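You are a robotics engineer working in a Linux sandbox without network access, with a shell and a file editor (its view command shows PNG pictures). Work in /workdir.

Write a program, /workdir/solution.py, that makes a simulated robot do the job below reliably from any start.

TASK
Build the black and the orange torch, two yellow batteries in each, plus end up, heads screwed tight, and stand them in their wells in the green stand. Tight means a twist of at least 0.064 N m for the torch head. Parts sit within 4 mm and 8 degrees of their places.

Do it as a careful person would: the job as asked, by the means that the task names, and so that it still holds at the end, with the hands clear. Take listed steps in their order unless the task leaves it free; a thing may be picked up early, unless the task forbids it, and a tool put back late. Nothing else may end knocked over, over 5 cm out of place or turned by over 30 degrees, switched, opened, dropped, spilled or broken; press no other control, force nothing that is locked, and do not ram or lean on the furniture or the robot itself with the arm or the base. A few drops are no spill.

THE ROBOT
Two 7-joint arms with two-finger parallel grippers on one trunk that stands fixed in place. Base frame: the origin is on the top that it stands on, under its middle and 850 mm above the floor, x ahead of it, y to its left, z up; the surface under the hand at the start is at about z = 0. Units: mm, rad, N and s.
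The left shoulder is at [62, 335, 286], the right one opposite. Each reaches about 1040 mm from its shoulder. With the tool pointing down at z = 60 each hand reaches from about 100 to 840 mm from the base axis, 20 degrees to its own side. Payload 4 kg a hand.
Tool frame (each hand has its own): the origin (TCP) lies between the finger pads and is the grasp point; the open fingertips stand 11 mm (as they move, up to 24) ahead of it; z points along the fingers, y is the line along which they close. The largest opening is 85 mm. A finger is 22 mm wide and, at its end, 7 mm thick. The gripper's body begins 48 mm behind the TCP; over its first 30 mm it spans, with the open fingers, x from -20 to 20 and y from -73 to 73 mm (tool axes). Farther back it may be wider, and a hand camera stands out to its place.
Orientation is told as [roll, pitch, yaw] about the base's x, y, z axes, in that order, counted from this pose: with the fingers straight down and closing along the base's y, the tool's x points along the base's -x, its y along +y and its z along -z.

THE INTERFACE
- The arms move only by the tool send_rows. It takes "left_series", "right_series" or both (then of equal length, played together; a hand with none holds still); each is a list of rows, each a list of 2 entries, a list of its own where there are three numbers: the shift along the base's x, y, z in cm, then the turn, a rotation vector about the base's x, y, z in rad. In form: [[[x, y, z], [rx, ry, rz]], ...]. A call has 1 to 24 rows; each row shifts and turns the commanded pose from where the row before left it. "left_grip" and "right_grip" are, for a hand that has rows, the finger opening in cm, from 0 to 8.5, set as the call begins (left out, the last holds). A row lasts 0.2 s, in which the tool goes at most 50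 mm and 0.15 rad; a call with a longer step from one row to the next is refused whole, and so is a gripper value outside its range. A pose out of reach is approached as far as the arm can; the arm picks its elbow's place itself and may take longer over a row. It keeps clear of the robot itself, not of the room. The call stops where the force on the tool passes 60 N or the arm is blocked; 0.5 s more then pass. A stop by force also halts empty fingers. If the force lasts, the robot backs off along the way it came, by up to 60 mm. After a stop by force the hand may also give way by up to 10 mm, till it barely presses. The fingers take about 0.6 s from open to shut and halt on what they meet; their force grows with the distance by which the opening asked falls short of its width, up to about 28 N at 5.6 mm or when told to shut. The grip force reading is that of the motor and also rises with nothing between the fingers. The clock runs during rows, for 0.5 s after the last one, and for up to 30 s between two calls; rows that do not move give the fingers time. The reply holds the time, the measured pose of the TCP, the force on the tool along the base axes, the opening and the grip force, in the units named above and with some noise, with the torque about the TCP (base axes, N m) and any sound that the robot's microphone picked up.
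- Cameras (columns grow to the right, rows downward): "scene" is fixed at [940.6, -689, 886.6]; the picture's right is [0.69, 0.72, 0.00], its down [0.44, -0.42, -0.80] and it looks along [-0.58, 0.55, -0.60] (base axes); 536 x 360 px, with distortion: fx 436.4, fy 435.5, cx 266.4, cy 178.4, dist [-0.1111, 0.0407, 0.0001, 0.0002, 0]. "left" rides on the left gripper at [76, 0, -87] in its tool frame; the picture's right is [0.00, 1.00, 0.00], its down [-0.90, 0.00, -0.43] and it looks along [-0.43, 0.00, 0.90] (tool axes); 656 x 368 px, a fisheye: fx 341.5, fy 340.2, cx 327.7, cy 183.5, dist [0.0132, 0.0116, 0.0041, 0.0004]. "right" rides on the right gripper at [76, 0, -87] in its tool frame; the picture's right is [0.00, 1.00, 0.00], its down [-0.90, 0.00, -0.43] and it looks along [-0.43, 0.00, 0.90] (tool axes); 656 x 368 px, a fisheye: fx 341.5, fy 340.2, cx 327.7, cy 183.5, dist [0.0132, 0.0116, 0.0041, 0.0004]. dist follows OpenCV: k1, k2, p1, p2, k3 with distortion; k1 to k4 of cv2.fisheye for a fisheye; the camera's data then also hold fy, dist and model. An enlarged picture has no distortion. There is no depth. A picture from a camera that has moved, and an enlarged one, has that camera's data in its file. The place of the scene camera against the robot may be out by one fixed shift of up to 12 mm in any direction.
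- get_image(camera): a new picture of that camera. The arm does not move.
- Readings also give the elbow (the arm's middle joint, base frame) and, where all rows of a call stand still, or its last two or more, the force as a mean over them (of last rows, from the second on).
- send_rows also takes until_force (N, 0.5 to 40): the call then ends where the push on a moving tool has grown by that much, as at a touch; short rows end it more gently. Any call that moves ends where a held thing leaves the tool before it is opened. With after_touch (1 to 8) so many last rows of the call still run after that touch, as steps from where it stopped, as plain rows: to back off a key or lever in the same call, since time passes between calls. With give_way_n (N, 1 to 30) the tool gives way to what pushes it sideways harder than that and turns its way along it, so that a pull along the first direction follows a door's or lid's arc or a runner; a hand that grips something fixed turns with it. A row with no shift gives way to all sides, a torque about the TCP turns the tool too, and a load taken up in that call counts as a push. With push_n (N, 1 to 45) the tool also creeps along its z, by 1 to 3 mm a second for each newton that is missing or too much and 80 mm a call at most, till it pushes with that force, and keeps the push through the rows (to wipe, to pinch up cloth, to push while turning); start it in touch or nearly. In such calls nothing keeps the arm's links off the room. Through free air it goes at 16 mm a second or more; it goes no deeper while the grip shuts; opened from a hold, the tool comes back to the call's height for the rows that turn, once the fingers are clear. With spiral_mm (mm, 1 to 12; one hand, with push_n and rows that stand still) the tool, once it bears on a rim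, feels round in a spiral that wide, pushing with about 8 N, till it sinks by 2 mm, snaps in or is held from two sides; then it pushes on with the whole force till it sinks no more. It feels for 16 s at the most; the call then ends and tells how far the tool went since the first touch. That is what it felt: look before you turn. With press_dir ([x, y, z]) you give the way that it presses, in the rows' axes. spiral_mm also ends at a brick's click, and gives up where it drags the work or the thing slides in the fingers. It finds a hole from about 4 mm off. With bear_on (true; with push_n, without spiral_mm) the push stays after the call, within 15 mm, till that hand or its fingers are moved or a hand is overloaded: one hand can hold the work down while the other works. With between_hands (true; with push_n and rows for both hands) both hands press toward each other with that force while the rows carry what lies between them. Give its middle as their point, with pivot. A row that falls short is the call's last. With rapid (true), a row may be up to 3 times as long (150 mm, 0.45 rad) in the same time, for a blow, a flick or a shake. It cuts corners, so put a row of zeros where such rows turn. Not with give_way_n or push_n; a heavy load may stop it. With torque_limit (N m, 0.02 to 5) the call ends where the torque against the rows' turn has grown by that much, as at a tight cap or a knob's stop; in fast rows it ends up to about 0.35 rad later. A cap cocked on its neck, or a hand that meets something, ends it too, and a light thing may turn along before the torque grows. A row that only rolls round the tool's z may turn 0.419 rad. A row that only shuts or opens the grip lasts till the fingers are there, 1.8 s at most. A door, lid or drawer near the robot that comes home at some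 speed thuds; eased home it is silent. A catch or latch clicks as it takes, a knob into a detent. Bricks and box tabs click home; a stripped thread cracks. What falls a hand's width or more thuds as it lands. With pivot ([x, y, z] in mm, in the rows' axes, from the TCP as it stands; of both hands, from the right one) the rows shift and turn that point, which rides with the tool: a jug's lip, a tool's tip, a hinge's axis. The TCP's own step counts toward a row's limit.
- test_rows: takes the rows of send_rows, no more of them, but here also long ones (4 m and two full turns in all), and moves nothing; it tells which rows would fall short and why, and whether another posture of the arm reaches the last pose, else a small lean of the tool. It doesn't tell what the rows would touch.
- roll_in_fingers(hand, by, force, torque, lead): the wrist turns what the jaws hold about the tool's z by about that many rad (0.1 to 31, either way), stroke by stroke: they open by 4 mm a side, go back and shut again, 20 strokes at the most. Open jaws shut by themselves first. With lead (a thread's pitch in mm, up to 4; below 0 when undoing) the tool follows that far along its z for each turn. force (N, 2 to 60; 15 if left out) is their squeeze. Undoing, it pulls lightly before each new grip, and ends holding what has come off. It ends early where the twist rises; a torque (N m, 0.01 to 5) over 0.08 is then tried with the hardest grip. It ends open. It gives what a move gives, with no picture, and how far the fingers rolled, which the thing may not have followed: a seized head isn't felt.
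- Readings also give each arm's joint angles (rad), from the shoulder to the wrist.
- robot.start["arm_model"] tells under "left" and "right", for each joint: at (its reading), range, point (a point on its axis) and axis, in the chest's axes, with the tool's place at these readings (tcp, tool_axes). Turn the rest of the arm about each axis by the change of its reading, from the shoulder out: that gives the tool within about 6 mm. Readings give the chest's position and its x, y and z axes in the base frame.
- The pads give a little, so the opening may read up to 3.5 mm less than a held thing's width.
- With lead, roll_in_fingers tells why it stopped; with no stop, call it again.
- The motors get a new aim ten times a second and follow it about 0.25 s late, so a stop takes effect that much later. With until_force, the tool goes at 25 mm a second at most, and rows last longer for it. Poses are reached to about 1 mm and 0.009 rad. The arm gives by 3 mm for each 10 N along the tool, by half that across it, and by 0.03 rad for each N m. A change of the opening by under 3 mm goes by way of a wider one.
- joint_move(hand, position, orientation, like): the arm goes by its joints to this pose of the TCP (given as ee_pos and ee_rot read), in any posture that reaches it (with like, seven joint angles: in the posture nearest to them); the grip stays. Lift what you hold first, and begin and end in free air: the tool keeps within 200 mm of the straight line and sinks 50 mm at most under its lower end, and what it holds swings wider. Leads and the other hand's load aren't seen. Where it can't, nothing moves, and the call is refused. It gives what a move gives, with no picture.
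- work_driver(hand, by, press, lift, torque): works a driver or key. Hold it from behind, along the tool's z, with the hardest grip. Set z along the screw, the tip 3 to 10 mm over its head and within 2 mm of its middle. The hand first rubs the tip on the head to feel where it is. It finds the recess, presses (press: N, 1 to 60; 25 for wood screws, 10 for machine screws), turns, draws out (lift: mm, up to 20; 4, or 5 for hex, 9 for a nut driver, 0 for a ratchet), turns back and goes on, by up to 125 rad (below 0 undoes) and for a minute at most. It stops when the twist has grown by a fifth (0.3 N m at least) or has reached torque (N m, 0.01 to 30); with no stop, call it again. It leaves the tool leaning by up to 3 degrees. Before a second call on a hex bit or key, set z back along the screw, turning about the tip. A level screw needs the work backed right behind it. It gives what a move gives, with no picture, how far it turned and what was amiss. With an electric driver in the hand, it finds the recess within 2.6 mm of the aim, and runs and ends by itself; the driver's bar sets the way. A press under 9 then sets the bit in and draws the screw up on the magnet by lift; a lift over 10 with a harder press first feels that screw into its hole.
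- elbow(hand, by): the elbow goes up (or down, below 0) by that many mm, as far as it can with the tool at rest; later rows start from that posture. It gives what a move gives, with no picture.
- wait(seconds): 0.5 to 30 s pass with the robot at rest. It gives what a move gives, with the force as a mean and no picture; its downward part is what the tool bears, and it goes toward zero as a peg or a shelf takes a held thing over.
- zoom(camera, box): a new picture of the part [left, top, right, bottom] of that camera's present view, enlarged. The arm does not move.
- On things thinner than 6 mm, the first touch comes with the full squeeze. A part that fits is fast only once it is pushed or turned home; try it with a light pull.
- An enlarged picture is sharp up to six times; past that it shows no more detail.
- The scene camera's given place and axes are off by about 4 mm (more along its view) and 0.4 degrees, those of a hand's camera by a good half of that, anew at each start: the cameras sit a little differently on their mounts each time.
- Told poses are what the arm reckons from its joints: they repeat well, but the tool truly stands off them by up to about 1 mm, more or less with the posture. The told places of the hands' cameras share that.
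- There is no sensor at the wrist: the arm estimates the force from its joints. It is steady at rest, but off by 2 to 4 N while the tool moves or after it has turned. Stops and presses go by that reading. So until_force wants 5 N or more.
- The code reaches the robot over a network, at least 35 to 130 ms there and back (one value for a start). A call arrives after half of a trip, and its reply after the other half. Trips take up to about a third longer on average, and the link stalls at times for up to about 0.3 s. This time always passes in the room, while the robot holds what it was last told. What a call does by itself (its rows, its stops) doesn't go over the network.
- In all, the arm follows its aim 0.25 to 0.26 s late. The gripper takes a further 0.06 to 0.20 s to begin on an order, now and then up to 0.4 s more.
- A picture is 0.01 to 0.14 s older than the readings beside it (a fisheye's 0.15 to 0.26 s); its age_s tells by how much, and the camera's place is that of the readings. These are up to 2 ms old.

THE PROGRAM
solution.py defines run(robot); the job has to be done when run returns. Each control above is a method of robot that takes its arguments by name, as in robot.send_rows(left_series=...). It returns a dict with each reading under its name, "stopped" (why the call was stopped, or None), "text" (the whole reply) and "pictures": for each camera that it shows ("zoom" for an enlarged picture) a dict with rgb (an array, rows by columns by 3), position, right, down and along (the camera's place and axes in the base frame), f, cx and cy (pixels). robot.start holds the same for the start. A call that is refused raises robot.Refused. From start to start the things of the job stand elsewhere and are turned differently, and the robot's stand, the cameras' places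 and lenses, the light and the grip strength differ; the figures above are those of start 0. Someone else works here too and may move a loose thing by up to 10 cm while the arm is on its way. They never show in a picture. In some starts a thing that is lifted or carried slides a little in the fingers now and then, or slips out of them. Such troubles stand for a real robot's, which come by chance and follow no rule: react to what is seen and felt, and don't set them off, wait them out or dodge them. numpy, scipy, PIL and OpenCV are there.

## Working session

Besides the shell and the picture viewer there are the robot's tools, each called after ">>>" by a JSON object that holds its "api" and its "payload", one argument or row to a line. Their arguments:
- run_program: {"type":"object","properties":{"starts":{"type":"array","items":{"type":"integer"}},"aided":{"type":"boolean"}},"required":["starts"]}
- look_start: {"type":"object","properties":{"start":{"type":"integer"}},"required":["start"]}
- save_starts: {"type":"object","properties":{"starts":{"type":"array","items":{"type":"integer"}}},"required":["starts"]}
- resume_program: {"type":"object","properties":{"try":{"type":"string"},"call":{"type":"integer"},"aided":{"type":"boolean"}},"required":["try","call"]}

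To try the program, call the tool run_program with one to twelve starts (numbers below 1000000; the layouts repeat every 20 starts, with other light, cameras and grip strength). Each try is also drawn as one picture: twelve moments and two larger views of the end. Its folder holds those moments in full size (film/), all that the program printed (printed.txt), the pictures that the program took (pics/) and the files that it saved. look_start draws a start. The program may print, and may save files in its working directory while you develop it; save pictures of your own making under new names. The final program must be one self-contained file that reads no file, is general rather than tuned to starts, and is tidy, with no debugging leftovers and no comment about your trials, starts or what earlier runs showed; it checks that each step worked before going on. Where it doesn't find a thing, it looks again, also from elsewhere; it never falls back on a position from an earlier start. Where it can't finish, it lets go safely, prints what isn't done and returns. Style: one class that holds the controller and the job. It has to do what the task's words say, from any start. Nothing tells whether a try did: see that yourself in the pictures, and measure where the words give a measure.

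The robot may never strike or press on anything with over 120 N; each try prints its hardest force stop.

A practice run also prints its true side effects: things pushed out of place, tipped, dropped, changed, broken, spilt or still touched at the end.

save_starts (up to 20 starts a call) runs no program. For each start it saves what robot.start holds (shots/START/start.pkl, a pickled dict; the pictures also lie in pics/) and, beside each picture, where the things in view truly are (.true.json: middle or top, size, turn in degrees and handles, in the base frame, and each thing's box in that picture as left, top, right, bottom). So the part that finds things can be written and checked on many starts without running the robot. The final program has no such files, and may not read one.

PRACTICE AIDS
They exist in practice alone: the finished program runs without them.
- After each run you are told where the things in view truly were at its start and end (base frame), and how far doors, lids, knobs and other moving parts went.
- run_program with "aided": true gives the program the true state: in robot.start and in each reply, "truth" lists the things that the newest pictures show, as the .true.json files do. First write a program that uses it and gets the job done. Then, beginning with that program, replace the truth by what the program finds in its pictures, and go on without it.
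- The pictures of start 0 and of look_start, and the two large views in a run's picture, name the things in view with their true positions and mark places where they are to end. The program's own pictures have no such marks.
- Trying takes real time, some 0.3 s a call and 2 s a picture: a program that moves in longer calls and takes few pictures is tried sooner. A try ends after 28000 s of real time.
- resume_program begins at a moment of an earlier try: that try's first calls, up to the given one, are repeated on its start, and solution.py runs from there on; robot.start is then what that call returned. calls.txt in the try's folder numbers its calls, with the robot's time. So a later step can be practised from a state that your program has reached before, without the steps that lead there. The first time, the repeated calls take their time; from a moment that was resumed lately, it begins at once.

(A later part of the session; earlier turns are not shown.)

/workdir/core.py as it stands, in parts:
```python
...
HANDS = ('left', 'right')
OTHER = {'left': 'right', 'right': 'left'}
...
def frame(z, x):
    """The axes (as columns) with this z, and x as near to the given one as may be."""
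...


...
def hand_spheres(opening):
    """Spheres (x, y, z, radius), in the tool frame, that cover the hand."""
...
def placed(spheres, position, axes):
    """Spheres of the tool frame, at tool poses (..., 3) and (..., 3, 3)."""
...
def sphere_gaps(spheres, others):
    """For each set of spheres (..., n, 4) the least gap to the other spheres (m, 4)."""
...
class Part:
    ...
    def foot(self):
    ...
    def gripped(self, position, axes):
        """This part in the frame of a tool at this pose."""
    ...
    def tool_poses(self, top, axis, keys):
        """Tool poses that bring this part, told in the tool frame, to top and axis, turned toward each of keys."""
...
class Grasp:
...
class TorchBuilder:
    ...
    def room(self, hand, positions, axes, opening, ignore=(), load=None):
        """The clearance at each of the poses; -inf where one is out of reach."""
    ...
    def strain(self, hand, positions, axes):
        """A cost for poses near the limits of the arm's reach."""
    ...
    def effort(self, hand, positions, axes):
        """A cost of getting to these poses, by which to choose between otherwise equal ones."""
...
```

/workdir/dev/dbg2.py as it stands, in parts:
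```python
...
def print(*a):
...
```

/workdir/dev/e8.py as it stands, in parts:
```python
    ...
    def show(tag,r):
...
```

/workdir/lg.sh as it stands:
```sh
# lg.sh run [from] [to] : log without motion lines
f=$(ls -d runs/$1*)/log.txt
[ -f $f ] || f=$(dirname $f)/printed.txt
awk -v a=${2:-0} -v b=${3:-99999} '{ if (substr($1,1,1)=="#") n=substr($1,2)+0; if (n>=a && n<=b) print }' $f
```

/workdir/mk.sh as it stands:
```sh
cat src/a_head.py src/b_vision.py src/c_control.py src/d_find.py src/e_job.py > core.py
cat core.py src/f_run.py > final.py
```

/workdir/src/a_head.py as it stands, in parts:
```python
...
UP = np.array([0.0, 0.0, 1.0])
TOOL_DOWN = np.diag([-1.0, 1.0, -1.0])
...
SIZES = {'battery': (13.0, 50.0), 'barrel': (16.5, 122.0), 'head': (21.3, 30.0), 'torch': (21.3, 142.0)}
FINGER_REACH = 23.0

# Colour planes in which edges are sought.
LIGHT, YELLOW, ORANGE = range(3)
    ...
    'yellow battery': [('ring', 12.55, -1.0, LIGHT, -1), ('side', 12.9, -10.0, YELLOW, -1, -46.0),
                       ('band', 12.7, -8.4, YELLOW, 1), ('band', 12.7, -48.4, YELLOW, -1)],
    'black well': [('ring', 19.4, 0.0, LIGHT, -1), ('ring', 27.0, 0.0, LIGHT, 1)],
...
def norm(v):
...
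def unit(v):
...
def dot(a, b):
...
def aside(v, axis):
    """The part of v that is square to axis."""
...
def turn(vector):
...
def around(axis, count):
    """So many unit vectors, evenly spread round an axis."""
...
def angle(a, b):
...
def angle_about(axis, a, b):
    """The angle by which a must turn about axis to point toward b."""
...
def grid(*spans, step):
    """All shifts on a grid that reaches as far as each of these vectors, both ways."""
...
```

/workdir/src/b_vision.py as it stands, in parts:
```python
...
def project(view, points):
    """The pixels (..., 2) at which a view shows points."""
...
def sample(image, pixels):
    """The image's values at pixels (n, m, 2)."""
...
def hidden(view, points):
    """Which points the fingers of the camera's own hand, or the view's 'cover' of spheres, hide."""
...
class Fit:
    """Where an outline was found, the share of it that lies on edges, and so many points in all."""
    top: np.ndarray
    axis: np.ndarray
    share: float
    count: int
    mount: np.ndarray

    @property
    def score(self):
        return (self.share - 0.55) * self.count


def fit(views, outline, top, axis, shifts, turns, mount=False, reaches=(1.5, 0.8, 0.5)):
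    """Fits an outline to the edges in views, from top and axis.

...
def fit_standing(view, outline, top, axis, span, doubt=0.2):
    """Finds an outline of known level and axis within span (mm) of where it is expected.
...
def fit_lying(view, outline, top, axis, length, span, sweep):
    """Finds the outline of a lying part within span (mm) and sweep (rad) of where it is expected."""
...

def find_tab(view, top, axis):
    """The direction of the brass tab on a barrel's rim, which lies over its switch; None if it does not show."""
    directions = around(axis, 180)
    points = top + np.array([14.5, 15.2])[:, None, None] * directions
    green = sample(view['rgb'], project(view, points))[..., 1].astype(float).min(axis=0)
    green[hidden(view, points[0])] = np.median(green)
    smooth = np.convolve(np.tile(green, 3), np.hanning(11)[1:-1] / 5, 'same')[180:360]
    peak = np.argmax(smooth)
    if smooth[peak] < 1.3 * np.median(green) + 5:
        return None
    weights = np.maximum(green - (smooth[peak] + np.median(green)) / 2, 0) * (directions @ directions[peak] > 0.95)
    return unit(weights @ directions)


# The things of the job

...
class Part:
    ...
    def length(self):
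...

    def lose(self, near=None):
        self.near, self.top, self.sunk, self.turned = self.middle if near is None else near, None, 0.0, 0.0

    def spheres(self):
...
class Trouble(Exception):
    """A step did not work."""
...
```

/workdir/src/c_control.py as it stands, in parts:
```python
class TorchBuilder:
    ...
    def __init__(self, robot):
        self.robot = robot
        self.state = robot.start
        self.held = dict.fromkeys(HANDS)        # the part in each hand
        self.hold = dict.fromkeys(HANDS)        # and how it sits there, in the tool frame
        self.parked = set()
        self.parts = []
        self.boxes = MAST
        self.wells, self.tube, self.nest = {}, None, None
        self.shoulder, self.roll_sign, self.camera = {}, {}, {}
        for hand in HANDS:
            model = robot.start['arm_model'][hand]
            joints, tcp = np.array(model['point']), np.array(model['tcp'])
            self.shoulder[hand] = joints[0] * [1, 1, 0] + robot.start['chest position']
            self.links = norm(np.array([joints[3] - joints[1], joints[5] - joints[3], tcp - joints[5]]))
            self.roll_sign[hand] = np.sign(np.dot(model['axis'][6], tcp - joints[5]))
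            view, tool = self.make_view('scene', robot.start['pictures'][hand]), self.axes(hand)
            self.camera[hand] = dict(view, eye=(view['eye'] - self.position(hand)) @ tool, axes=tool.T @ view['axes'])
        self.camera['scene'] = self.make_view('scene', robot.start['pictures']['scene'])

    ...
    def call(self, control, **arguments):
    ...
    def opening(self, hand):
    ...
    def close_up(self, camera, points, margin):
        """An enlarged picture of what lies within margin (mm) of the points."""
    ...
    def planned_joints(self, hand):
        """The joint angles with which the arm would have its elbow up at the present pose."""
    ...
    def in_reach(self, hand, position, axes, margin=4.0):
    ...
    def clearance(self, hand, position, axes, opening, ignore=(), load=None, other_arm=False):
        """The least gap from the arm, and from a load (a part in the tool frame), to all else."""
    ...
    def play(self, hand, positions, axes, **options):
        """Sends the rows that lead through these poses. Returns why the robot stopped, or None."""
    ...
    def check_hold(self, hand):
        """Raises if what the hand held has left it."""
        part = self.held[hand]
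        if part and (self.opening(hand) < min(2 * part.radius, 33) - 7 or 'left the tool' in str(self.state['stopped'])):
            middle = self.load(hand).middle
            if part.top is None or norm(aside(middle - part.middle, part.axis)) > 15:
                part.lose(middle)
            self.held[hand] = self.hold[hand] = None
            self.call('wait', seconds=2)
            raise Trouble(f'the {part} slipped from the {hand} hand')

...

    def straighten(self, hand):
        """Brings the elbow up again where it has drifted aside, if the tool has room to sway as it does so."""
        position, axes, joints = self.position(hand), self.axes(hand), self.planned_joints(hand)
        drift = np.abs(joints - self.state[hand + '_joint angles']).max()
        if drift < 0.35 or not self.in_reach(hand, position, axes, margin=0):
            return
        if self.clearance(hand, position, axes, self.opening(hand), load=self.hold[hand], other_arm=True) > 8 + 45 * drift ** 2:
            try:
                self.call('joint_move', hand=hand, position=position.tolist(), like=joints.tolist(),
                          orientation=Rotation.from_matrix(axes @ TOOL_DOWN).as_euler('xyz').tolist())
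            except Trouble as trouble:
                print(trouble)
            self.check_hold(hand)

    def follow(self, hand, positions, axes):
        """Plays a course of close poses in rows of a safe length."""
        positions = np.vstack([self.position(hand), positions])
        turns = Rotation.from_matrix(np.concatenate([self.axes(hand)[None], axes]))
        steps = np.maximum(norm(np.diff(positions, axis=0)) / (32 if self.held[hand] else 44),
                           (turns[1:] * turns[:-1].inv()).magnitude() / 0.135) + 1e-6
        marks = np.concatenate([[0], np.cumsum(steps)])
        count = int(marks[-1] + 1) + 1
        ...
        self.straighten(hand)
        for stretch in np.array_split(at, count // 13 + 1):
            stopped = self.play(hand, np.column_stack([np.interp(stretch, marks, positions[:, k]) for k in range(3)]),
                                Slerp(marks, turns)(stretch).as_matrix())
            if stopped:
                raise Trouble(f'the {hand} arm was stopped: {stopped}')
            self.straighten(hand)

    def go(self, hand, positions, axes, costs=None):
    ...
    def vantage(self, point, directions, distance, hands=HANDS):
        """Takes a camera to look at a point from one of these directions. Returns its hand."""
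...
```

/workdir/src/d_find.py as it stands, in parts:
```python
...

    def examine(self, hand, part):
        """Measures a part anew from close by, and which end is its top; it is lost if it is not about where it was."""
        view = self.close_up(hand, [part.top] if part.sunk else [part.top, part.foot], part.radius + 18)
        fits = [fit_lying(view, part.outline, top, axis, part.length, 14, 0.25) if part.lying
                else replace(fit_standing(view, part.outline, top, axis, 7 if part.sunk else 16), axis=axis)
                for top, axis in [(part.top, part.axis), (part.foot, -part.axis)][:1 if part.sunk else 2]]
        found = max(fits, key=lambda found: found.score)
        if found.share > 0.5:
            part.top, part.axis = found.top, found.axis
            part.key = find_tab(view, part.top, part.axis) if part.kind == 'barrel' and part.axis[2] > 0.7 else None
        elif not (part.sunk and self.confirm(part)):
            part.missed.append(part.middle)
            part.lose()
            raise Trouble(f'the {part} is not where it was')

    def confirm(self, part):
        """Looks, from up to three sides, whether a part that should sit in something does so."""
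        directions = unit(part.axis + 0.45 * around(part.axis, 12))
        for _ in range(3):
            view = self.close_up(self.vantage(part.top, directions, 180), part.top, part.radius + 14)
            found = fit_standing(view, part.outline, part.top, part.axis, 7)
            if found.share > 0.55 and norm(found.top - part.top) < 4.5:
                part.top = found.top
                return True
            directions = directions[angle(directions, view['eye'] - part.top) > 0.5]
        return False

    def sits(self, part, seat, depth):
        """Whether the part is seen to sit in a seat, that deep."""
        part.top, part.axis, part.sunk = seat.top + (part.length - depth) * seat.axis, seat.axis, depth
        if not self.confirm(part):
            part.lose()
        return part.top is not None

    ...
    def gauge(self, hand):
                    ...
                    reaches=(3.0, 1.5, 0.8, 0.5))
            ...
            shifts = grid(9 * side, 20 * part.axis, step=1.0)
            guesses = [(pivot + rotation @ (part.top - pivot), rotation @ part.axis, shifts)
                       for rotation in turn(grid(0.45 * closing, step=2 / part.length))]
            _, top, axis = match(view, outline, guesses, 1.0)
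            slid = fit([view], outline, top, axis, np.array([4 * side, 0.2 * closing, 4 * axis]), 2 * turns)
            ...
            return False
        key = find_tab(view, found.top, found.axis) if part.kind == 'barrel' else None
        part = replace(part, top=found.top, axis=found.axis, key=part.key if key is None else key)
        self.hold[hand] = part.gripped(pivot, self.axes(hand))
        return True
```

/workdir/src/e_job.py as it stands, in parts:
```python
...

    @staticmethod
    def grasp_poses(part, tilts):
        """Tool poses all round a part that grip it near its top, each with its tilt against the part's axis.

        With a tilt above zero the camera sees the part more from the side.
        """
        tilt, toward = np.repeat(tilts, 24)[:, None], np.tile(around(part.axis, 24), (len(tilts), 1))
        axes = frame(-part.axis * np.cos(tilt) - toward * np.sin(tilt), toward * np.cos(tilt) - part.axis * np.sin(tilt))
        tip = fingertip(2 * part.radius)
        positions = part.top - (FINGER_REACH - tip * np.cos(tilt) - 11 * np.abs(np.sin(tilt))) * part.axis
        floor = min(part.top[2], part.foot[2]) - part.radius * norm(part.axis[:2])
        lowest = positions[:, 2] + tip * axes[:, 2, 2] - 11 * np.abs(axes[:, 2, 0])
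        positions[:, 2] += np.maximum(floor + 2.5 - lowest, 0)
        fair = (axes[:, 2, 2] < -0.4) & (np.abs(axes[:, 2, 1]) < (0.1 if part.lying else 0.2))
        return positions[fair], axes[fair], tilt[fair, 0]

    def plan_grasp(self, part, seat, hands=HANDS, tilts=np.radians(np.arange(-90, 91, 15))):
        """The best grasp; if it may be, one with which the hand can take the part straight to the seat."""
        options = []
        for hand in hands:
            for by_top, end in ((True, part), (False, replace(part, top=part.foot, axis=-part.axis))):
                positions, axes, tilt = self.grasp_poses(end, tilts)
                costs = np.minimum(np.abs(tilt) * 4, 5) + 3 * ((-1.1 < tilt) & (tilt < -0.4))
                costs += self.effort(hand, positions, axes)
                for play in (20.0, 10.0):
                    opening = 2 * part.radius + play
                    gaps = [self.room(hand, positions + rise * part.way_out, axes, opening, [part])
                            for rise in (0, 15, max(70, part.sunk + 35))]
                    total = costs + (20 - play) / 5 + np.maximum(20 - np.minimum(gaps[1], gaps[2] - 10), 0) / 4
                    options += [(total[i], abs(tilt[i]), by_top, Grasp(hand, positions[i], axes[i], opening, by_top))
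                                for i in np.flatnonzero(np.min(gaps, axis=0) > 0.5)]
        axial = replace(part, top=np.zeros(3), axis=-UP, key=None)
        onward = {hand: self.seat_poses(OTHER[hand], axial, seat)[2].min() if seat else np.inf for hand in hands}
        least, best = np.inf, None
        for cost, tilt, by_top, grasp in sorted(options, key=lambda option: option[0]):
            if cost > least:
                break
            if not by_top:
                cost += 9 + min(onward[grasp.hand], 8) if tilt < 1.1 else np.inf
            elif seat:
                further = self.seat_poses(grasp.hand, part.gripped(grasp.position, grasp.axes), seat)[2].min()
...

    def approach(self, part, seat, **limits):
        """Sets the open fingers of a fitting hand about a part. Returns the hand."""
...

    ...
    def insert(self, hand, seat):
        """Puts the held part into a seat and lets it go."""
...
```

```bash
cd /workdir && sh lg.sh 017_start57 | grep " r n" | grep "q\[" | awk '{print}' | cut -c1-130 | tail -42 | head -26; sh lg.sh 017_start56 | grep "out of reach" | head -3 | cut -c1-200;  cat runs/017_*/log.txt | grep -o " e[0-9]* q" | tr -d 'eq ' | sort -n | awk '{a[int($1/25)]++} END{for(k in a) print k*25,a[k]}' | sort -n
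```

```text
#275 t281         send r n8 p[507.3, 63.7, 220.6] F[-5.7, -0.8, -0.3] w42.4 g40.2 e263 q[3.1, -1.0, 1.7, 1.5, 1.1, 1.2, -1.8]  
#276 t281         send r n8 p[508.2, 64.2, 220.6] F[-2.6, 0.5, -0.1] w42.4 g40.4 e262 q[3.1, -1.0, 1.7, 1.5, 1.1, 1.2, -1.8]  
#277 t282         send r n7 p[509.3, 64.5, 220.0] F[-2.6, 0.0, -0.9] w42.4 g39.9 e262 q[3.1, -1.0, 1.7, 1.5, 1.1, 1.2, -1.8]  
#278 t283         send r n8 p[509.6, 63.7, 220.1] F[-3.6, -0.2, 0.3] w42.4 g39.8 e262 q[3.1, -1.0, 1.7, 1.5, 1.1, 1.2, -1.8]  
#279 t284         send r n8 p[509.6, 63.7, 220.1] F[-3.5, -0.2, 0.2] w42.4 g40.0 e262 q[3.1, -1.0, 1.7, 1.5, 1.1, 1.2, -1.8]  
#280 t285         send r n8 p[509.6, 63.8, 220.1] F[-3.6, 0.0, 0.0] w42.4 g39.3 e262 q[3.1, -1.0, 1.7, 1.5, 1.1, 1.2, -1.8]  
#281 t285         send r n7 p[510.6, 63.9, 220.2] F[-3.8, 0.2, -0.8] w42.4 g40.0 e262 q[3.1, -1.0, 1.7, 1.5, 1.1, 1.2, -1.8]  
#282 t286         send r n7 p[511.5, 64.4, 218.4] F[-3.0, 0.0, -1.0] w42.4 g40.1 e260 q[3.1, -1.0, 1.7, 1.5, 1.1, 1.2, -1.8]  
#283 t287         send r n7 p[512.7, 63.8, 218.6] F[-5.0, 0.1, -0.6] w42.4 g39.9 e260 q[3.1, -1.0, 1.7, 1.5, 1.1, 1.2, -1.8]  
#284 t288         send r n7 p[513.3, 63.7, 218.3] F[-3.8, -1.3, -1.0] w42.4 g39.4 e263 q[3.1, -1.0, 1.6, 1.5, 1.1, 1.2, -1.8]  
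#285 t289         send r n7 p[514.0, 64.2, 218.1] F[-3.9, -1.6, -0.3] w42.4 g39.4 e264 q[3.1, -1.0, 1.7, 1.5, 1.1, 1.2, -1.8]  
#286 t289         send r n7 p[515.2, 64.6, 217.9] F[-3.3, -1.7, -0.1] w42.4 g39.7 e263 q[3.1, -1.0, 1.7, 1.5, 1.1, 1.2, -1.8]  
#287 t290         send r n7 p[516.4, 63.7, 217.9] F[-1.6, -2.0, -0.8] w42.4 g39.9 e263 q[3.1, -1.0, 1.7, 1.5, 1.1, 1.2, -1.8]  
#288 t291         send r n7 p[516.1, 63.8, 217.6] F[-3.5, -1.0, -0.2] w42.4 g39.4 e263 q[3.1, -1.0, 1.7, 1.5, 1.1, 1.2, -1.8]  
#289 t292         send r n7 p[517.2, 64.3, 216.5] F[-3.6, -0.6, -0.5] w42.4 g40.0 e263 q[3.1, -1.0, 1.7, 1.5, 1.1, 1.2, -1.8]  
#290 t292         send r n7 p[518.3, 63.6, 216.3] F[-2.3, -1.2, 0.0] w42.4 g39.7 e262 q[3.1, -1.0, 1.7, 1.5, 1.1, 1.2, -1.8]  
#291 t293         send r n7 p[519.3, 64.1, 216.2] F[-2.8, -1.5, 0.2] w42.4 g39.8 e262 q[3.1, -1.0, 1.7, 1.5, 1.1, 1.2, -1.8]  
#292 t294         send r n7 p[520.8, 63.3, 215.8] F[-4.0, -0.3, -0.1] w42.4 g39.6 e262 q[3.1, -1.0, 1.7, 1.5, 1.1, 1.2, -1.8]  
#293 t295         send r n7 p[521.6, 63.8, 215.1] F[-4.4, -0.7, 0.5] w42.4 g39.8 e266 q[3.1, -1.0, 1.6, 1.5, 1.1, 1.2, -1.9]  
#294 t296         send r n7 p[522.5, 64.0, 215.1] F[-5.0, 0.0, 0.7] w42.4 g39.3 e265 q[3.1, -1.0, 1.6, 1.5, 1.1, 1.2, -1.9]  
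#295 t296         send r n7 p[522.4, 63.2, 214.9] F[-4.3, -1.9, -0.1] w42.4 g40.3 e267 q[3.1, -1.0, 1.6, 1.5, 1.1, 1.2, -1.9]  
#296 t297         send r n8 p[522.5, 63.2, 214.8] F[-4.7, -1.4, -0.6] w42.4 g39.5 e267 q[3.1, -1.0, 1.6, 1.5, 1.1, 1.2, -1.9]  
#297 t298         send r n8 p[522.5, 63.2, 214.9] F[-4.1, -2.0, -0.6] w42.4 g39.6 e267 q[3.1, -1.0, 1.6, 1.5, 1.1, 1.2, -1.9]  
#298 t299         send r n8 p[522.5, 63.2, 214.9] F[-4.2, -1.5, -0.4] w42.4 g39.5 e267 q[3.1, -1.0, 1.6, 1.5, 1.1, 1.2, -1.9]  
#299 t300         send r n7 p[523.5, 63.7, 213.6] F[-2.6, -1.6, 0.5] w42.4 g39.9 e267 q[3.1, -1.0, 1.6, 1.5, 1.1, 1.2, -1.9]  
#300 t300         send r n7 p[524.8, 62.9, 213.4] F[-1.7, -0.9, 0.1] w42.4 g39.5 e267 q[3.1, -1.0, 1.6, 1.5, 1.1, 1.2, -1.9]  
#113 t140         >> ['right hand out of reach, approached as far as the arm can: row 7 (row 7: joint 1 at its end (1 is at the shoulder); short by 14.0 mm and 0.122 rad)']
0 1795
25 499
50 141
75 20
100 24
125 19
150 14
175 5
200 3
225 73
250 112
275 1
300 1
325 1
350 1
375 1
425 1
475 2
```

```bash
cd /workdir && sh lg.sh 017_start57 0 140 | grep " r n" | grep "q\[" | cut -c1-130 | tail -22 | head -16; echo; sh lg.sh 017_start56 85 120 | grep " r n" | grep "q\[" | cut -c1-130; grep -h " e[0-9][0-9][0-9] q" runs/017_start5[2-5]/log.txt runs/017_start5[89]/log.txt runs/017_start6*/log.txt | cut -c1-130 | head -50
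```

```text
#24 t19         send r n8 p[448.2, -364.1, 159.8] F[-1.7, 1.4, -1.0] w85.1 g0.0 e205 q[2.2, -0.7, 1.9, 1.9, 0.8, 1.1, 1.6]  
#26 t21         send r n5 p[445.0, -364.3, 89.5] F[-2.6, 0.7, -2.6] w85.1 g0.1 e181 q[2.3, -0.7, 2.1, 2.0, 0.8, 0.9, 1.1]  
#28 t23         send r n8 p[446.2, -364.3, 160.1] F[-3.2, 0.3, -3.5] w85.1 g0.1 e127 q[2.3, -0.5, 2.2, 1.9, 0.5, 0.9, 0.6]  
#29 t25         send r n7 p[445.3, -364.3, 89.7] F[-2.5, -0.1, -2.9] w85.1 g0.1 e102 q[2.5, -0.6, 2.5, 2.0, 0.5, 0.7, 0.0]  
#31 t27         send r n7 p[447.1, -366.3, 125.4] F[-3.2, -0.7, -4.4] w85.1 g0.0 e78 q[2.6, -0.5, 2.5, 2.0, 0.4, 0.8, -0.5]  
#32 t29         send r n7 p[446.9, -367.2, 89.6] F[-2.1, -0.5, -2.7] w85.1 g0.1 e90 q[2.6, -0.6, 2.6, 2.0, 0.5, 0.7, -1.3]  
#34 t31         send r n5 p[444.8, -370.2, 160.4] F[-2.0, 0.2, -3.4] w85.1 g0.0 e73 q[2.5, -0.4, 2.5, 2.0, 0.3, 0.9, -1.6]  
#36 t34         send r n8 p[280.8, -580.3, 299.2] F[-1.1, 1.6, -2.7] w85.1 g0.1 e1 q[1.8, -0.1, 2.7, 1.8, 0.0, 1.3, -1.3]  
#117 t142         send r n7 p[334.5, -395.4, 315.3] F[1.0, -0.8, -3.6] w65.3 g0.0 e68 q[1.8, -0.4, 2.5, 1.8, -0.4, 1.6, -1.2]  
#118 t143         send r n6 p[380.2, -239.2, 327.7] F[0.2, -3.1, -6.3] w65.3 g0.0 e149 q[2.0, -0.8, 2.4, 2.1, -0.8, 1.4, -1.1]  
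#119 t145         send r n4 p[379.8, -133.8, 327.7] F[-0.2, -1.3, -5.3] w65.3 g0.0 e168 q[2.2, -0.8, 2.3, 2.2, -1.1, 1.2, -1.0]  
#124 t150         send r n8 p[378.6, -67.2, 328.0] F[-1.1, -0.2, 0.8] w65.3 g0.1 e177 q[2.3, -0.8, 2.3, 2.3, -1.3, 1.0, -0.9] {'un
#131 t163         send r n10 p[377.4, 46.5, 308.3] F[-3.2, 0.1, 0.7] w42.4 g39.1 e81 q[2.8, -0.3, 2.2, 2.0, -0.7, 0.7, -1.1]  
#132 t165         send r n10 p[375.2, 104.2, 298.4] F[-4.0, 0.0, -1.1] w42.4 g39.1 e248 q[3.1, -0.8, 1.6, 1.6, 0.7, 1.1, -1.8]  
#133 t166         send r n5 p[375.1, 104.0, 298.2] F[-4.8, -0.3, 0.1] w42.4 g40.1 e249 q[3.1, -0.8, 1.6, 1.6, 0.7, 1.1, -1.8]  
#134 t167         send r n5 p[375.1, 104.0, 298.2] F[-5.1, -0.3, -0.2] w42.4 g39.9 e249 q[3.1, -0.8, 1.6, 1.6, 0.7, 1.1, -1.8]  

#113 t140         send r n12 p[305.6, -491.5, 307.7] F[1.5, 4.0, 2.3] w65.4 g0.0 e233 q[-3.1, -0.6, -1.5, 1.7, -0.6, 1.9, 1.4]  
#115 t142         send r n4 p[279.8, -580.2, 300.6] F[-0.5, 3.4, 1.7] w65.4 g0.1 e226 q[-2.9, -0.6, -1.4, 1.8, -0.6, 1.5, 1.5]  
#116 t147         join r n0 p[279.8, -579.8, 300.6] F[0.9, 2.9, 0.4] w65.4 g0.1 e8 q[-0.9, 0.1, -0.1, 1.8, 0.0, 1.3, 0.7]  
#118 t151         send r n10 p[332.4, -399.9, 316.3] F[0.0, 1.9, 0.5] w65.4 g0.1 e0 q[-0.8, 0.3, 0.1, 1.8, -0.5, 1.7, -0.1]  
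#119 t154         send r n10 p[379.1, -241.9, 329.9] F[-0.3, 1.7, 0.2] w65.4 g0.0 e2 q[-0.6, 0.7, 0.0, 2.1, -1.0, 1.8, -0.9]  
#120 t155         send r n4 p[378.6, -135.3, 330.2] F[2.0, 0.5, 1.8] w65.4 g0.1 e19 q[-0.4, 0.6, -0.1, 2.2, -1.2, 1.6, -0.8]  
#44 t44         send r n12 p[443.2, -314.7, 90.7] F[-0.4, -1.2, 5.5] w85.2 g0.1 e150 q[-0.5, 0.7, -0.8, 2.0, 0.7, 0.8, 0.2]  
#46 t46         send r n5 p[442.8, -317.5, 160.0] F[-1.7, -1.6, 4.2] w85.2 g0.1 e172 q[-0.7, 0.6, -1.1, 1.9, 0.6, 1.0, 0.7]  
#115 t144         send l n7 p[377.1, 37.4, 188.0] F[-0.8, 0.5, 0.2] w42.8 g35.2 e138 q[-0.3, 0.6, -0.9, 2.0, -0.3, 0.7, 0.9]  
#1 t2         send l n7 p[289.5, 312.7, 332.3] F[-0.7, 0.0, -1.2] w85.3 g0.0 e227 q[-1.4, 0.5, -2.1, 1.9, 0.4, 1.5, 2.4]  
#18 t11         send l n8 p[285.4, 435.5, 317.2] F[-0.2, -2.7, -2.0] w85.3 g0.1 e214 q[-1.9, 0.5, -2.0, 1.9, 0.4, 1.5, 1.9]  
#19 t13         send l n8 p[279.7, 579.6, 300.5] F[1.2, -2.7, -2.0] w85.3 g0.1 e163 q[-1.9, 0.4, -1.5, 1.8, 0.4, 1.4, 1.5]  
#35 t44         send r n12 p[449.2, -319.0, 89.7] F[-1.2, 1.4, 0.8] w85.3 g0.0 e142 q[-0.5, 0.7, -0.8, 2.0, 0.7, 0.8, 0.3]  
#37 t46         send r n5 p[448.8, -314.8, 160.6] F[0.4, 1.2, 0.6] w85.3 g0.0 e162 q[-0.7, 0.6, -1.0, 1.9, 0.6, 1.0, 0.7]  
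#1 t2         send l n4 p[290.2, 218.1, 369.0] F[0.2, -0.4, 0.5] w85.0 g0.1 e125 q[-1.3, 0.3, -2.1, 1.8, 0.3, 1.5, 2.3]  
#23 t12         send l n8 p[285.2, 382.7, 337.1] F[1.2, 2.0, -1.7] w85.0 g0.1 e196 q[-1.8, 0.5, -2.1, 1.9, 0.4, 1.5, 1.8]  
#24 t14         send l n8 p[279.9, 580.7, 300.1] F[0.9, 1.5, -3.3] w85.0 g0.0 e183 q[-1.9, 0.5, -1.6, 1.8, 0.5, 1.4, 1.4]  
#40 t45         send r n12 p[395.7, -318.9, 90.6] F[0.5, 0.3, -1.5] w85.0 g0.0 e140 q[-0.6, 0.6, -0.8, 2.2, 0.7, 0.7, 0.2]  
#42 t47         send r n5 p[396.1, -317.7, 159.7] F[-0.4, 0.4, -4.0] w85.0 g0.0 e163 q[-0.8, 0.5, -1.1, 2.1, 0.6, 0.9, 0.7]  
#203 t347         send l n10 p[190.3, 240.0, 224.3] F[0.3, -0.3, 1.6] w46.5 g0.0 e104 q[-0.2, -0.3, -0.6, 2.4, -0.2, 1.1, 0.9]  
#166 t201         send r n8 p[371.5, 51.2, 240.6] F[-0.6, 0.9, -1.5] w42.8 g36.0 e294 q[-0.5, 1.0, -1.3, 2.2, -1.0, 0.1, -0.5]  
#167 t203         send r n7 p[371.4, -29.9, 330.4] F[-1.0, 0.6, -3.8] w42.8 g35.3 e480 q[-0.8, 1.7, -1.6, 2.4, -0.5, -0.0, 0.0]  
#177 t217         send r n1 p[371.2, -29.4, 330.1] F[1.0, -0.8, -5.1] w64.3 g0.0 e478 q {'right_grip': 6.459999999999999} 
#178 t218         send r n3 p[366.3, -108.4, 319.4] F[-1.8, 0.7, -1.5] w64.3 g0.0 e445 q  
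#179 t221         send r n8 p[328.5, -316.3, 311.2] F[-2.0, 0.7, 0.8] w64.3 g0.1 e330 q[-1.7, 1.0, -1.7, 2.0, -0.0, 1.2, -0.0]  
#201 t282         roll l n0 p[393.4, 260.8, 241.4] F[-2.5, 1.5, 0.5] w63.2 g0.0 e143 q[-0.5, 0.5, -1.2, 1.8, 0.5, 1.3, 1.9] {'by':
#202 t294         roll l n0 p[393.8, 260.3, 241.4] F[-4.3, 0.8, 0.1] w63.2 g0.1 e149 q[-0.6, 0.5, -1.2, 1.8, 0.5, 1.3, 2.0] {'by':
#203 t295         send l n3 p[397.4, 254.5, 286.7] F[-2.5, 3.7, -1.3] w63.2 g0.0 e139 q  
#204 t297         send l n5 p[398.3, 252.2, 309.5] F[-2.3, 2.5, -1.5] w63.2 g0.0 e109 q[-0.5, 0.4, -1.1, 1.6, 0.4, 1.5, 1.7]  
#206 t298         send l n2 p[395.6, 255.8, 272.3] F[-2.1, 2.0, 1.6] w63.2 g0.0 e115 q  
#207 t299         send l n1 p[395.5, 255.7, 272.6] F[-3.3, 2.4, 0.4] w63.2 g0.1 e115 q  
#208 t301         send l n9 p[394.7, 261.2, 241.5] F[2.4, 0.9, 0.1] w63.2 g0.0 e120 q[-0.5, 0.4, -1.0, 1.8, 0.4, 1.3, 1.6] {'until
#209 t303         send l n1 p[394.9, 261.0, 241.9] F[1.3, -0.4, -0.5] w42.8 g36.1 e120 q {'left_grip': 0.0} 
#210 t306         send l n12 p[404.1, 243.5, 383.4] F[2.0, -0.3, -3.7] w42.8 g35.6 e100 q[-0.5, 0.3, -1.1, 1.4, 0.4, 1.7, 1.7]  
#211 t309         send l n12 p[292.1, -104.8, 383.4] F[0.3, 1.7, -2.4] w42.8 g35.7 e129 q[0.6, 0.7, -1.1, 0.9, 0.6, 1.9, 1.6]  
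#37 t38         send r n12 p[443.8, -316.4, 89.4] F[2.6, 0.1, -0.2] w85.1 g0.1 e153 q[-0.5, 0.7, -0.8, 2.0, 0.7, 0.8, 0.2]  
#39 t40         send r n5 p[443.9, -317.7, 160.4] F[1.3, -0.8, -0.7] w85.1 g0.0 e174 q[-0.7, 0.6, -1.1, 1.9, 0.6, 1.0, 0.7]  
#108 t141         send l n7 p[377.7, 36.2, 189.5] F[-1.2, 0.0, -3.1] w42.9 g40.1 e138 q[-0.3, 0.6, -0.8, 1.9, -0.3, 0.7, 0.9]  
#111 t144         send l n7 p[355.5, 57.0, 190.2] F[-1.9, -0.3, -1.9] w42.9 g43.4 e111 q[-0.3, 0.5, -0.7, 2.0, -0.5, 0.7, 1.0]  
#2 t3         send r n6 p[289.8, -287.8, 358.1] F[1.8, 0.9, 0.4] w85.2 g0.0 e164 q[-1.5, 0.4, -2.2, 1.8, 0.3, 1.5, 2.4]  
#31 t30         send r n7 p[393.3, -271.2, 160.0] F[-5.2, 3.6, 3.0] w85.2 g0.0 e128 q[-2.3, -0.4, -2.1, 2.1, -0.5, 0.9, -1.7]  
#33 t32         send r n7 p[396.2, -270.1, 89.6] F[-4.5, 3.1, 4.8] w85.2 g0.1 e107 q[-2.5, -0.5, -2.5, 2.1, -0.5, 0.7, -1.0]  
#42 t44         send r n10 p[279.6, -580.1, 299.1] F[-6.6, 4.3, 3.9] w85.2 g0.0 e107 q[-3.0, -0.3, -1.8, 1.8, -0.3, 1.3, 1.7]  
#86 t97         wait r n0 p[279.9, -579.8, 299.0] F[-6.1, 4.4, 3.0] w85.2 g0.0 e107 q[-3.0, -0.3, -1.8, 1.8, -0.3, 1.3, 1.7] {'sec
#112 t132         send l n9 p[309.1, 460.8, 300.3] F[2.3, -1.7, -2.1] w25.7 g44.9 e149 q[0.7, -0.5, 0.5, 2.3, 0.8, 1.1, -0.2]  
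#275 t462         roll l n0 p[394.3, 160.7, 240.2] F[4.7, 0.8, -0.6] w63.6 g0.0 e109 q[-0.1, 0.4, -0.9, 1.7, 0.4, 1.3, 1.8] {'by':
#276 t474         roll l n0 p[394.5, 160.4, 240.0] F[4.3, 1.2, -2.0] w63.6 g0.2 e115 q[-0.1, 0.4, -0.9, 1.7, 0.4, 1.3, 2.0] {'by':
#277 t475         send l n3 p[396.6, 154.7, 285.4] F[3.1, -0.4, -1.2] w63.6 g0.0 e108 q  
#111 t129         send l n7 p[377.3, 36.3, 189.2] F[0.1, 0.0, -0.6] w42.8 g42.4 e132 q[-0.3, 0.6, -0.8, 2.0, -0.4, 0.7, 0.9]  
#116 t140         send r n9 p[379.3, -240.0, 260.0] F[-1.2, -3.3, -0.3] w65.1 g0.1 e107 q[-0.9, 0.9, -0.4, 2.0, -0.9, 1.4, 0.7]  
#1 t2         send l n5 p[290.1, 331.7, 379.2] F[0.8, 0.1, 0.7] w85.2 g0.1 e170 q[-1.7, 0.4, -2.2, 1.8, 0.3, 1.6, 2.6]  
#20 t12         send l n8 p[285.5, 446.0, 343.3] F[-0.8, -0.8, -0.7] w85.2 g0.0 e157 q[-2.1, 0.4, -2.0, 1.8, 0.3, 1.5, 2.1]  
#21 t14         send l n8 p[279.8, 579.8, 299.1] F[-0.2, 1.8, -1.4] w85.2 g0.1 e110 q[-1.9, 0.3, -1.3, 1.8, 0.3, 1.3, 1.7]  
#38 t42         send r n10 p[392.0, -265.7, 90.9] F[-0.5, 3.7, 1.7] w85.2 g0.0 e103 q[-0.3, 0.5, -0.6, 2.1, 0.5, 0.6, 0.4]  
#40 t44         send r n5 p[392.6, -269.1, 159.7] F[-1.8, 4.7, -0.4] w85.2 g0.1 e118 q[-0.5, 0.4, -0.9, 2.1, 0.4, 0.9, 0.8]  
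```

```bash
cd /workdir && python3 - <<'E'
def sub(p,pairs):
    s=open(p).read()
    for a,b in pairs:
        assert s.count(a)==1,(p,a,s.count(a))
        s=s.replace(a,b)
    open(p,'w').write(s)
def cut(p,a,b,new):
    s=open(p).read(); i=s.index(a); j=s.index(b,i); open(p,'w').write(s[:i]+new+s[j:])

sub('src/a_head.py',[("('band', 12.7, -8.4, YELLOW, 1), ('band', 12.7, -48.4, YELLOW, -1)],",
 "('band', 12.7, -8.4, YELLOW, 1), ('band', 12.7, -48.4, YELLOW, -1), ('ring', 12.5, -49.5, LIGHT, 0)],"),
 ("FINGER_REACH = 23.0\n","FINGER_REACH = 23.0\nSWITCH_LEVEL = 67.0                             # from a barrel's foot up to its switch\n")])

cut('src/b_vision.py','def find_tab','# The things of the job','''def find_tab(view, barrel):
    """The direction of the brass tab on a barrel's rim, which lies over its switch; None if it does not show."""
    if dot(unit(view['eye'] - barrel.top), barrel.axis) < 0.25:
        return None
    directions = around(barrel.axis, 360)
    points = barrel.top + np.array([14.3, 14.8, 15.3])[:, None, None] * directions
    plane = view['planes'][LIGHT] if barrel.colour == 'black' else -view['planes'][ORANGE]
    arcs = (np.arange(360)[:, None] + np.arange(-16, 17)) % 360
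    values = sample(plane, project(view, points)).min(axis=0)[arcs]
    heights = np.minimum(np.mean(values[:, 9:14] - values[:, :5], axis=1), np.mean(values[:, -14:-9] - values[:, -5:], axis=1))
    heights[hidden(view, points[0])[arcs].mean(axis=1) > 0.2] = 0
    peak = np.argmax(heights)
    if heights[peak] < 0.05:
        return None
    profile = values[peak] - np.linspace(values[peak, :3].mean(), values[peak, -3:].mean(), 33)
    return unit(np.clip(profile / np.median(profile[10:-10]) - 0.3, 0, 0.4) @ directions[arcs[peak]])


''')
sub('src/b_vision.py',[("""    def lose(self, near=None):
        self.near, self.top, self.sunk, self.turned = self.middle if near is None else near, None, 0.0, 0.0
""","""    @property
    def reversed(self):
        return replace(self, top=self.foot, axis=-self.axis)

    def lose(self, near=None):
        self.near, self.top, self.sunk, self.turned = self.middle if near is None else near, None, 0.0, 0.0
"""),
("""    @property
    def middle(self):""","""    @property
    def least_width(self):
        return 2 * SIZES['barrel' if self.kind == 'torch' else self.kind][0]

    @property
    def middle(self):""")])

cut('src/c_control.py','    def straighten','    def follow','''    def sway(self, hand, joints):
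        """The tool's poses while the joints go to these angles, at which it stands as it does now."""
        model, shares = self.robot.start['arm_model'][hand], np.linspace(0, 1, 15)[:, None]
        angles = (1 - shares) * self.state[hand + '_joint angles'] + shares * joints - model['at']
        positions, axes = np.array(model['tcp']), np.eye(3)
        for joint in reversed(range(7)):
            point, rotation = model['point'][joint], turn(np.outer(angles[:, joint], model['axis'][joint]))
            positions, axes = point + dot(rotation, (positions - point)[..., None, :]), rotation @ axes
        positions += self.position(hand) - (1 - shares) * positions[0] - shares * positions[-1]
        return positions, axes @ axes[0].T @ self.axes(hand)

    def straighten(self, hand):
        """Brings the elbow up again where it has drifted aside, if the tool has room to sway as it does so."""
        position, axes, joints = self.position(hand), self.axes(hand), self.planned_joints(hand)
        if np.abs(joints - self.state[hand + '_joint angles']).max() < 0.35 or not self.in_reach(hand, position, axes, 0):
            return
        way = self.sway(hand, joints)
        gaps = self.clearance(hand, *way, self.opening(hand), load=self.hold[hand], other_arm=True)
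        if gaps.min() > 8 + 0.3 * norm(way[0] - position).max():
            try:
                self.call('joint_move', hand=hand, position=position.tolist(), like=joints.tolist(),
                          orientation=Rotation.from_matrix(axes @ TOOL_DOWN).as_euler('xyz').tolist())
            except Trouble as trouble:
                print(trouble)
            self.check_hold(hand)

''')
sub('src/c_control.py',[('''"""Plays a course of close poses in rows of a safe length."""''','''"""Plays a course of close poses in rows of a safe length, as far as the arm keeps to it."""'''),
("""        for stretch in np.array_split(at, count // 13 + 1):
            stopped = self.play(hand, np.column_stack([np.interp(stretch, marks, positions[:, k]) for k in range(3)]),
                                Slerp(marks, turns)(stretch).as_matrix())
            if stopped:
                raise Trouble(f'the {hand} arm was stopped: {stopped}')
            self.straighten(hand)
""","""        for stretch in np.array_split(at, count // 11 + 1):
            places = np.column_stack([np.interp(stretch, marks, positions[:, k]) for k in range(3)])
            stopped = self.play(hand, places, Slerp(marks, turns)(stretch).as_matrix())
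            if stopped:
                raise Trouble(f'the {hand} arm was stopped: {stopped}')
            self.straighten(hand)
            if norm(places[-1] - self.position(hand)) > 6:
                return
"""),
("self.opening(hand) < min(2 * part.radius, 33) - 7","self.opening(hand) < min(part.least_width, 33) - 7"),
("""        self.parked = set()
""","""        self.taken_at = {}                      # the tool's pose at which it was picked up
        self.parked = set()
""")])

cut('src/d_find.py','    def examine','    def confirm','''    def examine(self, hand, part):
        """Measures a part anew from close by; it is lost if it is not about where it was.

        Where an end faces the camera, this also tells which end it is.
        """
        view = self.close_up(hand, [part.top] if part.sunk else [part.top, part.foot], part.radius + 18)
        sight = view['eye'] - part.middle
        end_shows = abs(sight @ part.axis) - part.length / 2 > 0.4 * norm(aside(sight, part.axis))
        fits = [fit_lying(view, part.outline, pose.top, pose.axis, part.length, 14, 0.25) if part.lying
                else replace(fit_standing(view, part.outline, pose.top, pose.axis, 7 if part.sunk else 16), axis=pose.axis)
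                for pose in ([part, part.reversed] if end_shows and not part.sunk else [part])]
        found = max(fits, key=lambda found: found.score)
        if found.share > 0.5:
            part.top, part.axis = found.top, found.axis
            part.key = find_tab(view, part) if part.kind == 'barrel' and not part.lying else None
        elif not (part.sunk and self.confirm(part)):
            part.missed.append(part.middle)
            part.lose()
            raise Trouble(f'the {part} is not where it was')

    def examine_end(self, part):
        """Examines a lying part from beyond one of its ends."""
        side = np.cross(UP, part.axis)
        directions = unit([end * part.axis + off * side + UP for end in (-1, 1) for off in (0, -0.4, 0.4)])
        self.examine(self.vantage(part.middle, directions, 170 + 0.8 * part.length), part)

''')
sub('src/d_find.py',[("""        part.top, part.axis, part.sunk = seat.top + (part.length - depth) * seat.axis, seat.axis, depth
        if not self.confirm(part):
            part.lose()
""","""        dropped_at = part.near if part.top is None else None
        part.top, part.axis, part.sunk = seat.top + (part.length - depth) * seat.axis, seat.axis, depth
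        if not self.confirm(part):
            part.lose(dropped_at)
"""),
("""            guesses = [(pivot + rotation @ (part.top - pivot), rotation @ part.axis, shifts)
                       for rotation in turn(grid(0.45 * closing, step=2 / part.length))]
""","""            sag = angle_about(closing, part.axis, UP) * (norm(self.hold[hand].top) < norm(self.hold[hand].foot))
            pivoted = np.arange(min(sag, 0) - 0.45, max(sag, 0) + 0.45, 2 / part.length)
            guesses = [(pivot + rotation @ (part.top - pivot), rotation @ part.axis, shifts)
                       for rotation in turn(np.outer(pivoted, closing))]
"""),
("""        key = find_tab(view, found.top, found.axis) if part.kind == 'barrel' else None
        part = replace(part, top=found.top, axis=found.axis, key=part.key if key is None else key)
""","""        part.top, part.axis = found.top, found.axis
        key = find_tab(view, part) if part.kind == 'barrel' else None
        if key is not None:
            part.key = unit(key + part.key) if part.key is not None and angle(key, part.key) < 0.07 else key
""")])
E
grep -n "find_tab" src/*.py
```

```text
src/b_vision.py:266:def find_tab(view, barrel):
src/d_find.py:196:            part.key = find_tab(view, part) if part.kind == 'barrel' and not part.lying else None
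src/d_find.py:262:        key = find_tab(view, part) if part.kind == 'barrel' else None
src/e_job.py:290:        tabs = [tab for tab in (find_tab(view, found.top, found.axis) for view in views) if tab is not None]
```

```bash
cd /workdir && cat > dev/ed.py <<'E'
def sub(p,pairs):
    s=open(p).read()
    for a,b in pairs:
        assert s.count(a)==1,(p,a,s.count(a))
        s=s.replace(a,b)
    open(p,'w').write(s)
def cut(p,a,b,new):
    s=open(p).read(); i=s.index(a); j=s.index(b,i); open(p,'w').write(s[:i]+new+s[j:])
E
python3 - <<'E'
import sys; sys.path.insert(0,'dev')
from ed import *
p='src/e_job.py'
sub(p,[("floor = min(part.top[2], part.foot[2]) - part.radius * norm(part.axis[:2])","floor = max(part.middle[2] - (part.radius if part.lying else part.length / 2), 0)")])
cut(p,'    def plan_grasp','    def approach','''    @staticmethod
    def takings(hold):
        """The axes, in the frame of the tool that holds a part, with which the other hand can take it by its top."""
        axes, holder = frame(-hold.axis, around(hold.axis, 4)), hand_spheres(hold.least_width)
        gaps = [sphere_gaps(placed(hand_spheres(2 * hold.radius + play), np.tile(hold.top + back * hold.axis, (4, 1)), axes), holder)
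                for play, back in ((0, 0), (22, 0), (22, 30))]
        return axes[np.min(gaps, axis=0) > 2]

    def plan_grasp(self, part, seat, hands=HANDS, tilts=np.radians(np.arange(-90, 91, 15))):
        """The best grasp: if it may be, one by the top with which the hand can take the part straight to the seat.

        From a grasp lower down the part passes to the other hand.
        """
        places = [(part, tilts), (part.reversed, tilts)]
        if part.lying and part.length > 100:
            places.append((replace(part.reversed, top=part.foot + 30 * part.axis), np.radians([-90, 90])))
        options = []
        for hand in hands:
            for place, angles in places:
                positions, axes, tilt = self.grasp_poses(place, angles)
                costs = np.minimum(np.abs(tilt) * 4, 5) + self.effort(hand, positions, axes)
                costs += (3 * ((-1.1 < tilt) & (tilt < -0.4)) + 2 * (tilt > 1.1)) * (place is part)
                for play in (20.0, 10.0):
                    opening = 2 * part.radius + play
                    gaps = [self.room(hand, positions + rise * part.way_out, axes, opening, [part])
                            for rise in (0, 15, max(70, part.sunk + 35))]
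                    total = costs + (20 - play) / 5 + np.maximum(20 - np.minimum(gaps[1], gaps[2] - 10), 0) / 4
                    options += [(total[i], abs(tilt[i]), Grasp(hand, positions[i], axes[i], opening, place is part))
                                for i in np.flatnonzero(np.min(gaps, axis=0) > 0.5)]
        axial = replace(part, top=np.zeros(3), axis=-UP, key=None)
        onward = {hand: self.seat_poses(OTHER[hand], axial, seat)[2].min() if seat else np.inf for hand in hands}
        least, best = np.inf, None
        for cost, tilt, grasp in sorted(options, key=lambda option: option[0]):
            if cost > least:
                break
            hold = part.gripped(grasp.position, grasp.axes)
            if not grasp.direct:
                cost += 7 + min(onward[grasp.hand], 8) if len(self.takings(hold)) else np.inf
            elif seat:
                further = self.seat_poses(grasp.hand, hold, seat)[2].min()
                grasp.direct = bool(np.isfinite(further)) and (seat.key is None or hold.key is not None)
                cost += further if grasp.direct else 8 if tilt < 1.1 or part.length > 100 else np.inf
            if cost < least:
                least, best = cost, grasp
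        if best is None:
            raise Trouble(f'no hand can grip the {part}')
        return best

    def seat_poses(self, hand, hold, seat):
        """Tool poses that bring the held part's foot to the mouth of a seat, and their costs (inf: it can't be)."""
        keys = around(seat.axis, 24) if seat.key is None or hold.key is None else seat.key[None]
        positions, axes = hold.tool_poses(seat.top + hold.length * seat.axis, seat.axis, keys)
        opening = 2 * hold.radius + 16
        things = [part for part in self.parts if part.top is not None and norm(part.top - seat.top) < 10]
        gaps = [self.room(hand, positions - depth * seat.axis, axes, opening, things)
                for depth in (seat.depth - (14 if seat.outline else 3), -40)]
        costs = self.strain(hand, positions + 40 * seat.axis, axes) + np.maximum(30 - gaps[1], 0) / 10
        return positions, axes, np.where(np.min(gaps, axis=0) > 6, costs, np.inf)

''')
E
grep -n "direct" src/*.py | grep -v direction
```

```text
src/b_vision.py:390:    direct: bool
src/e_job.py:55:            if not grasp.direct:
src/e_job.py:59:                grasp.direct = bool(np.isfinite(further)) and (seat.key is None or hold.key is not None)
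src/e_job.py:60:                cost += further if grasp.direct else 8 if tilt < 1.1 or part.length > 100 else np.inf
src/e_job.py:250:                if free[index] > 40 and np.isfinite(costs).any() and (not seat or self.plan_grasp(standing, seat).direct):
```

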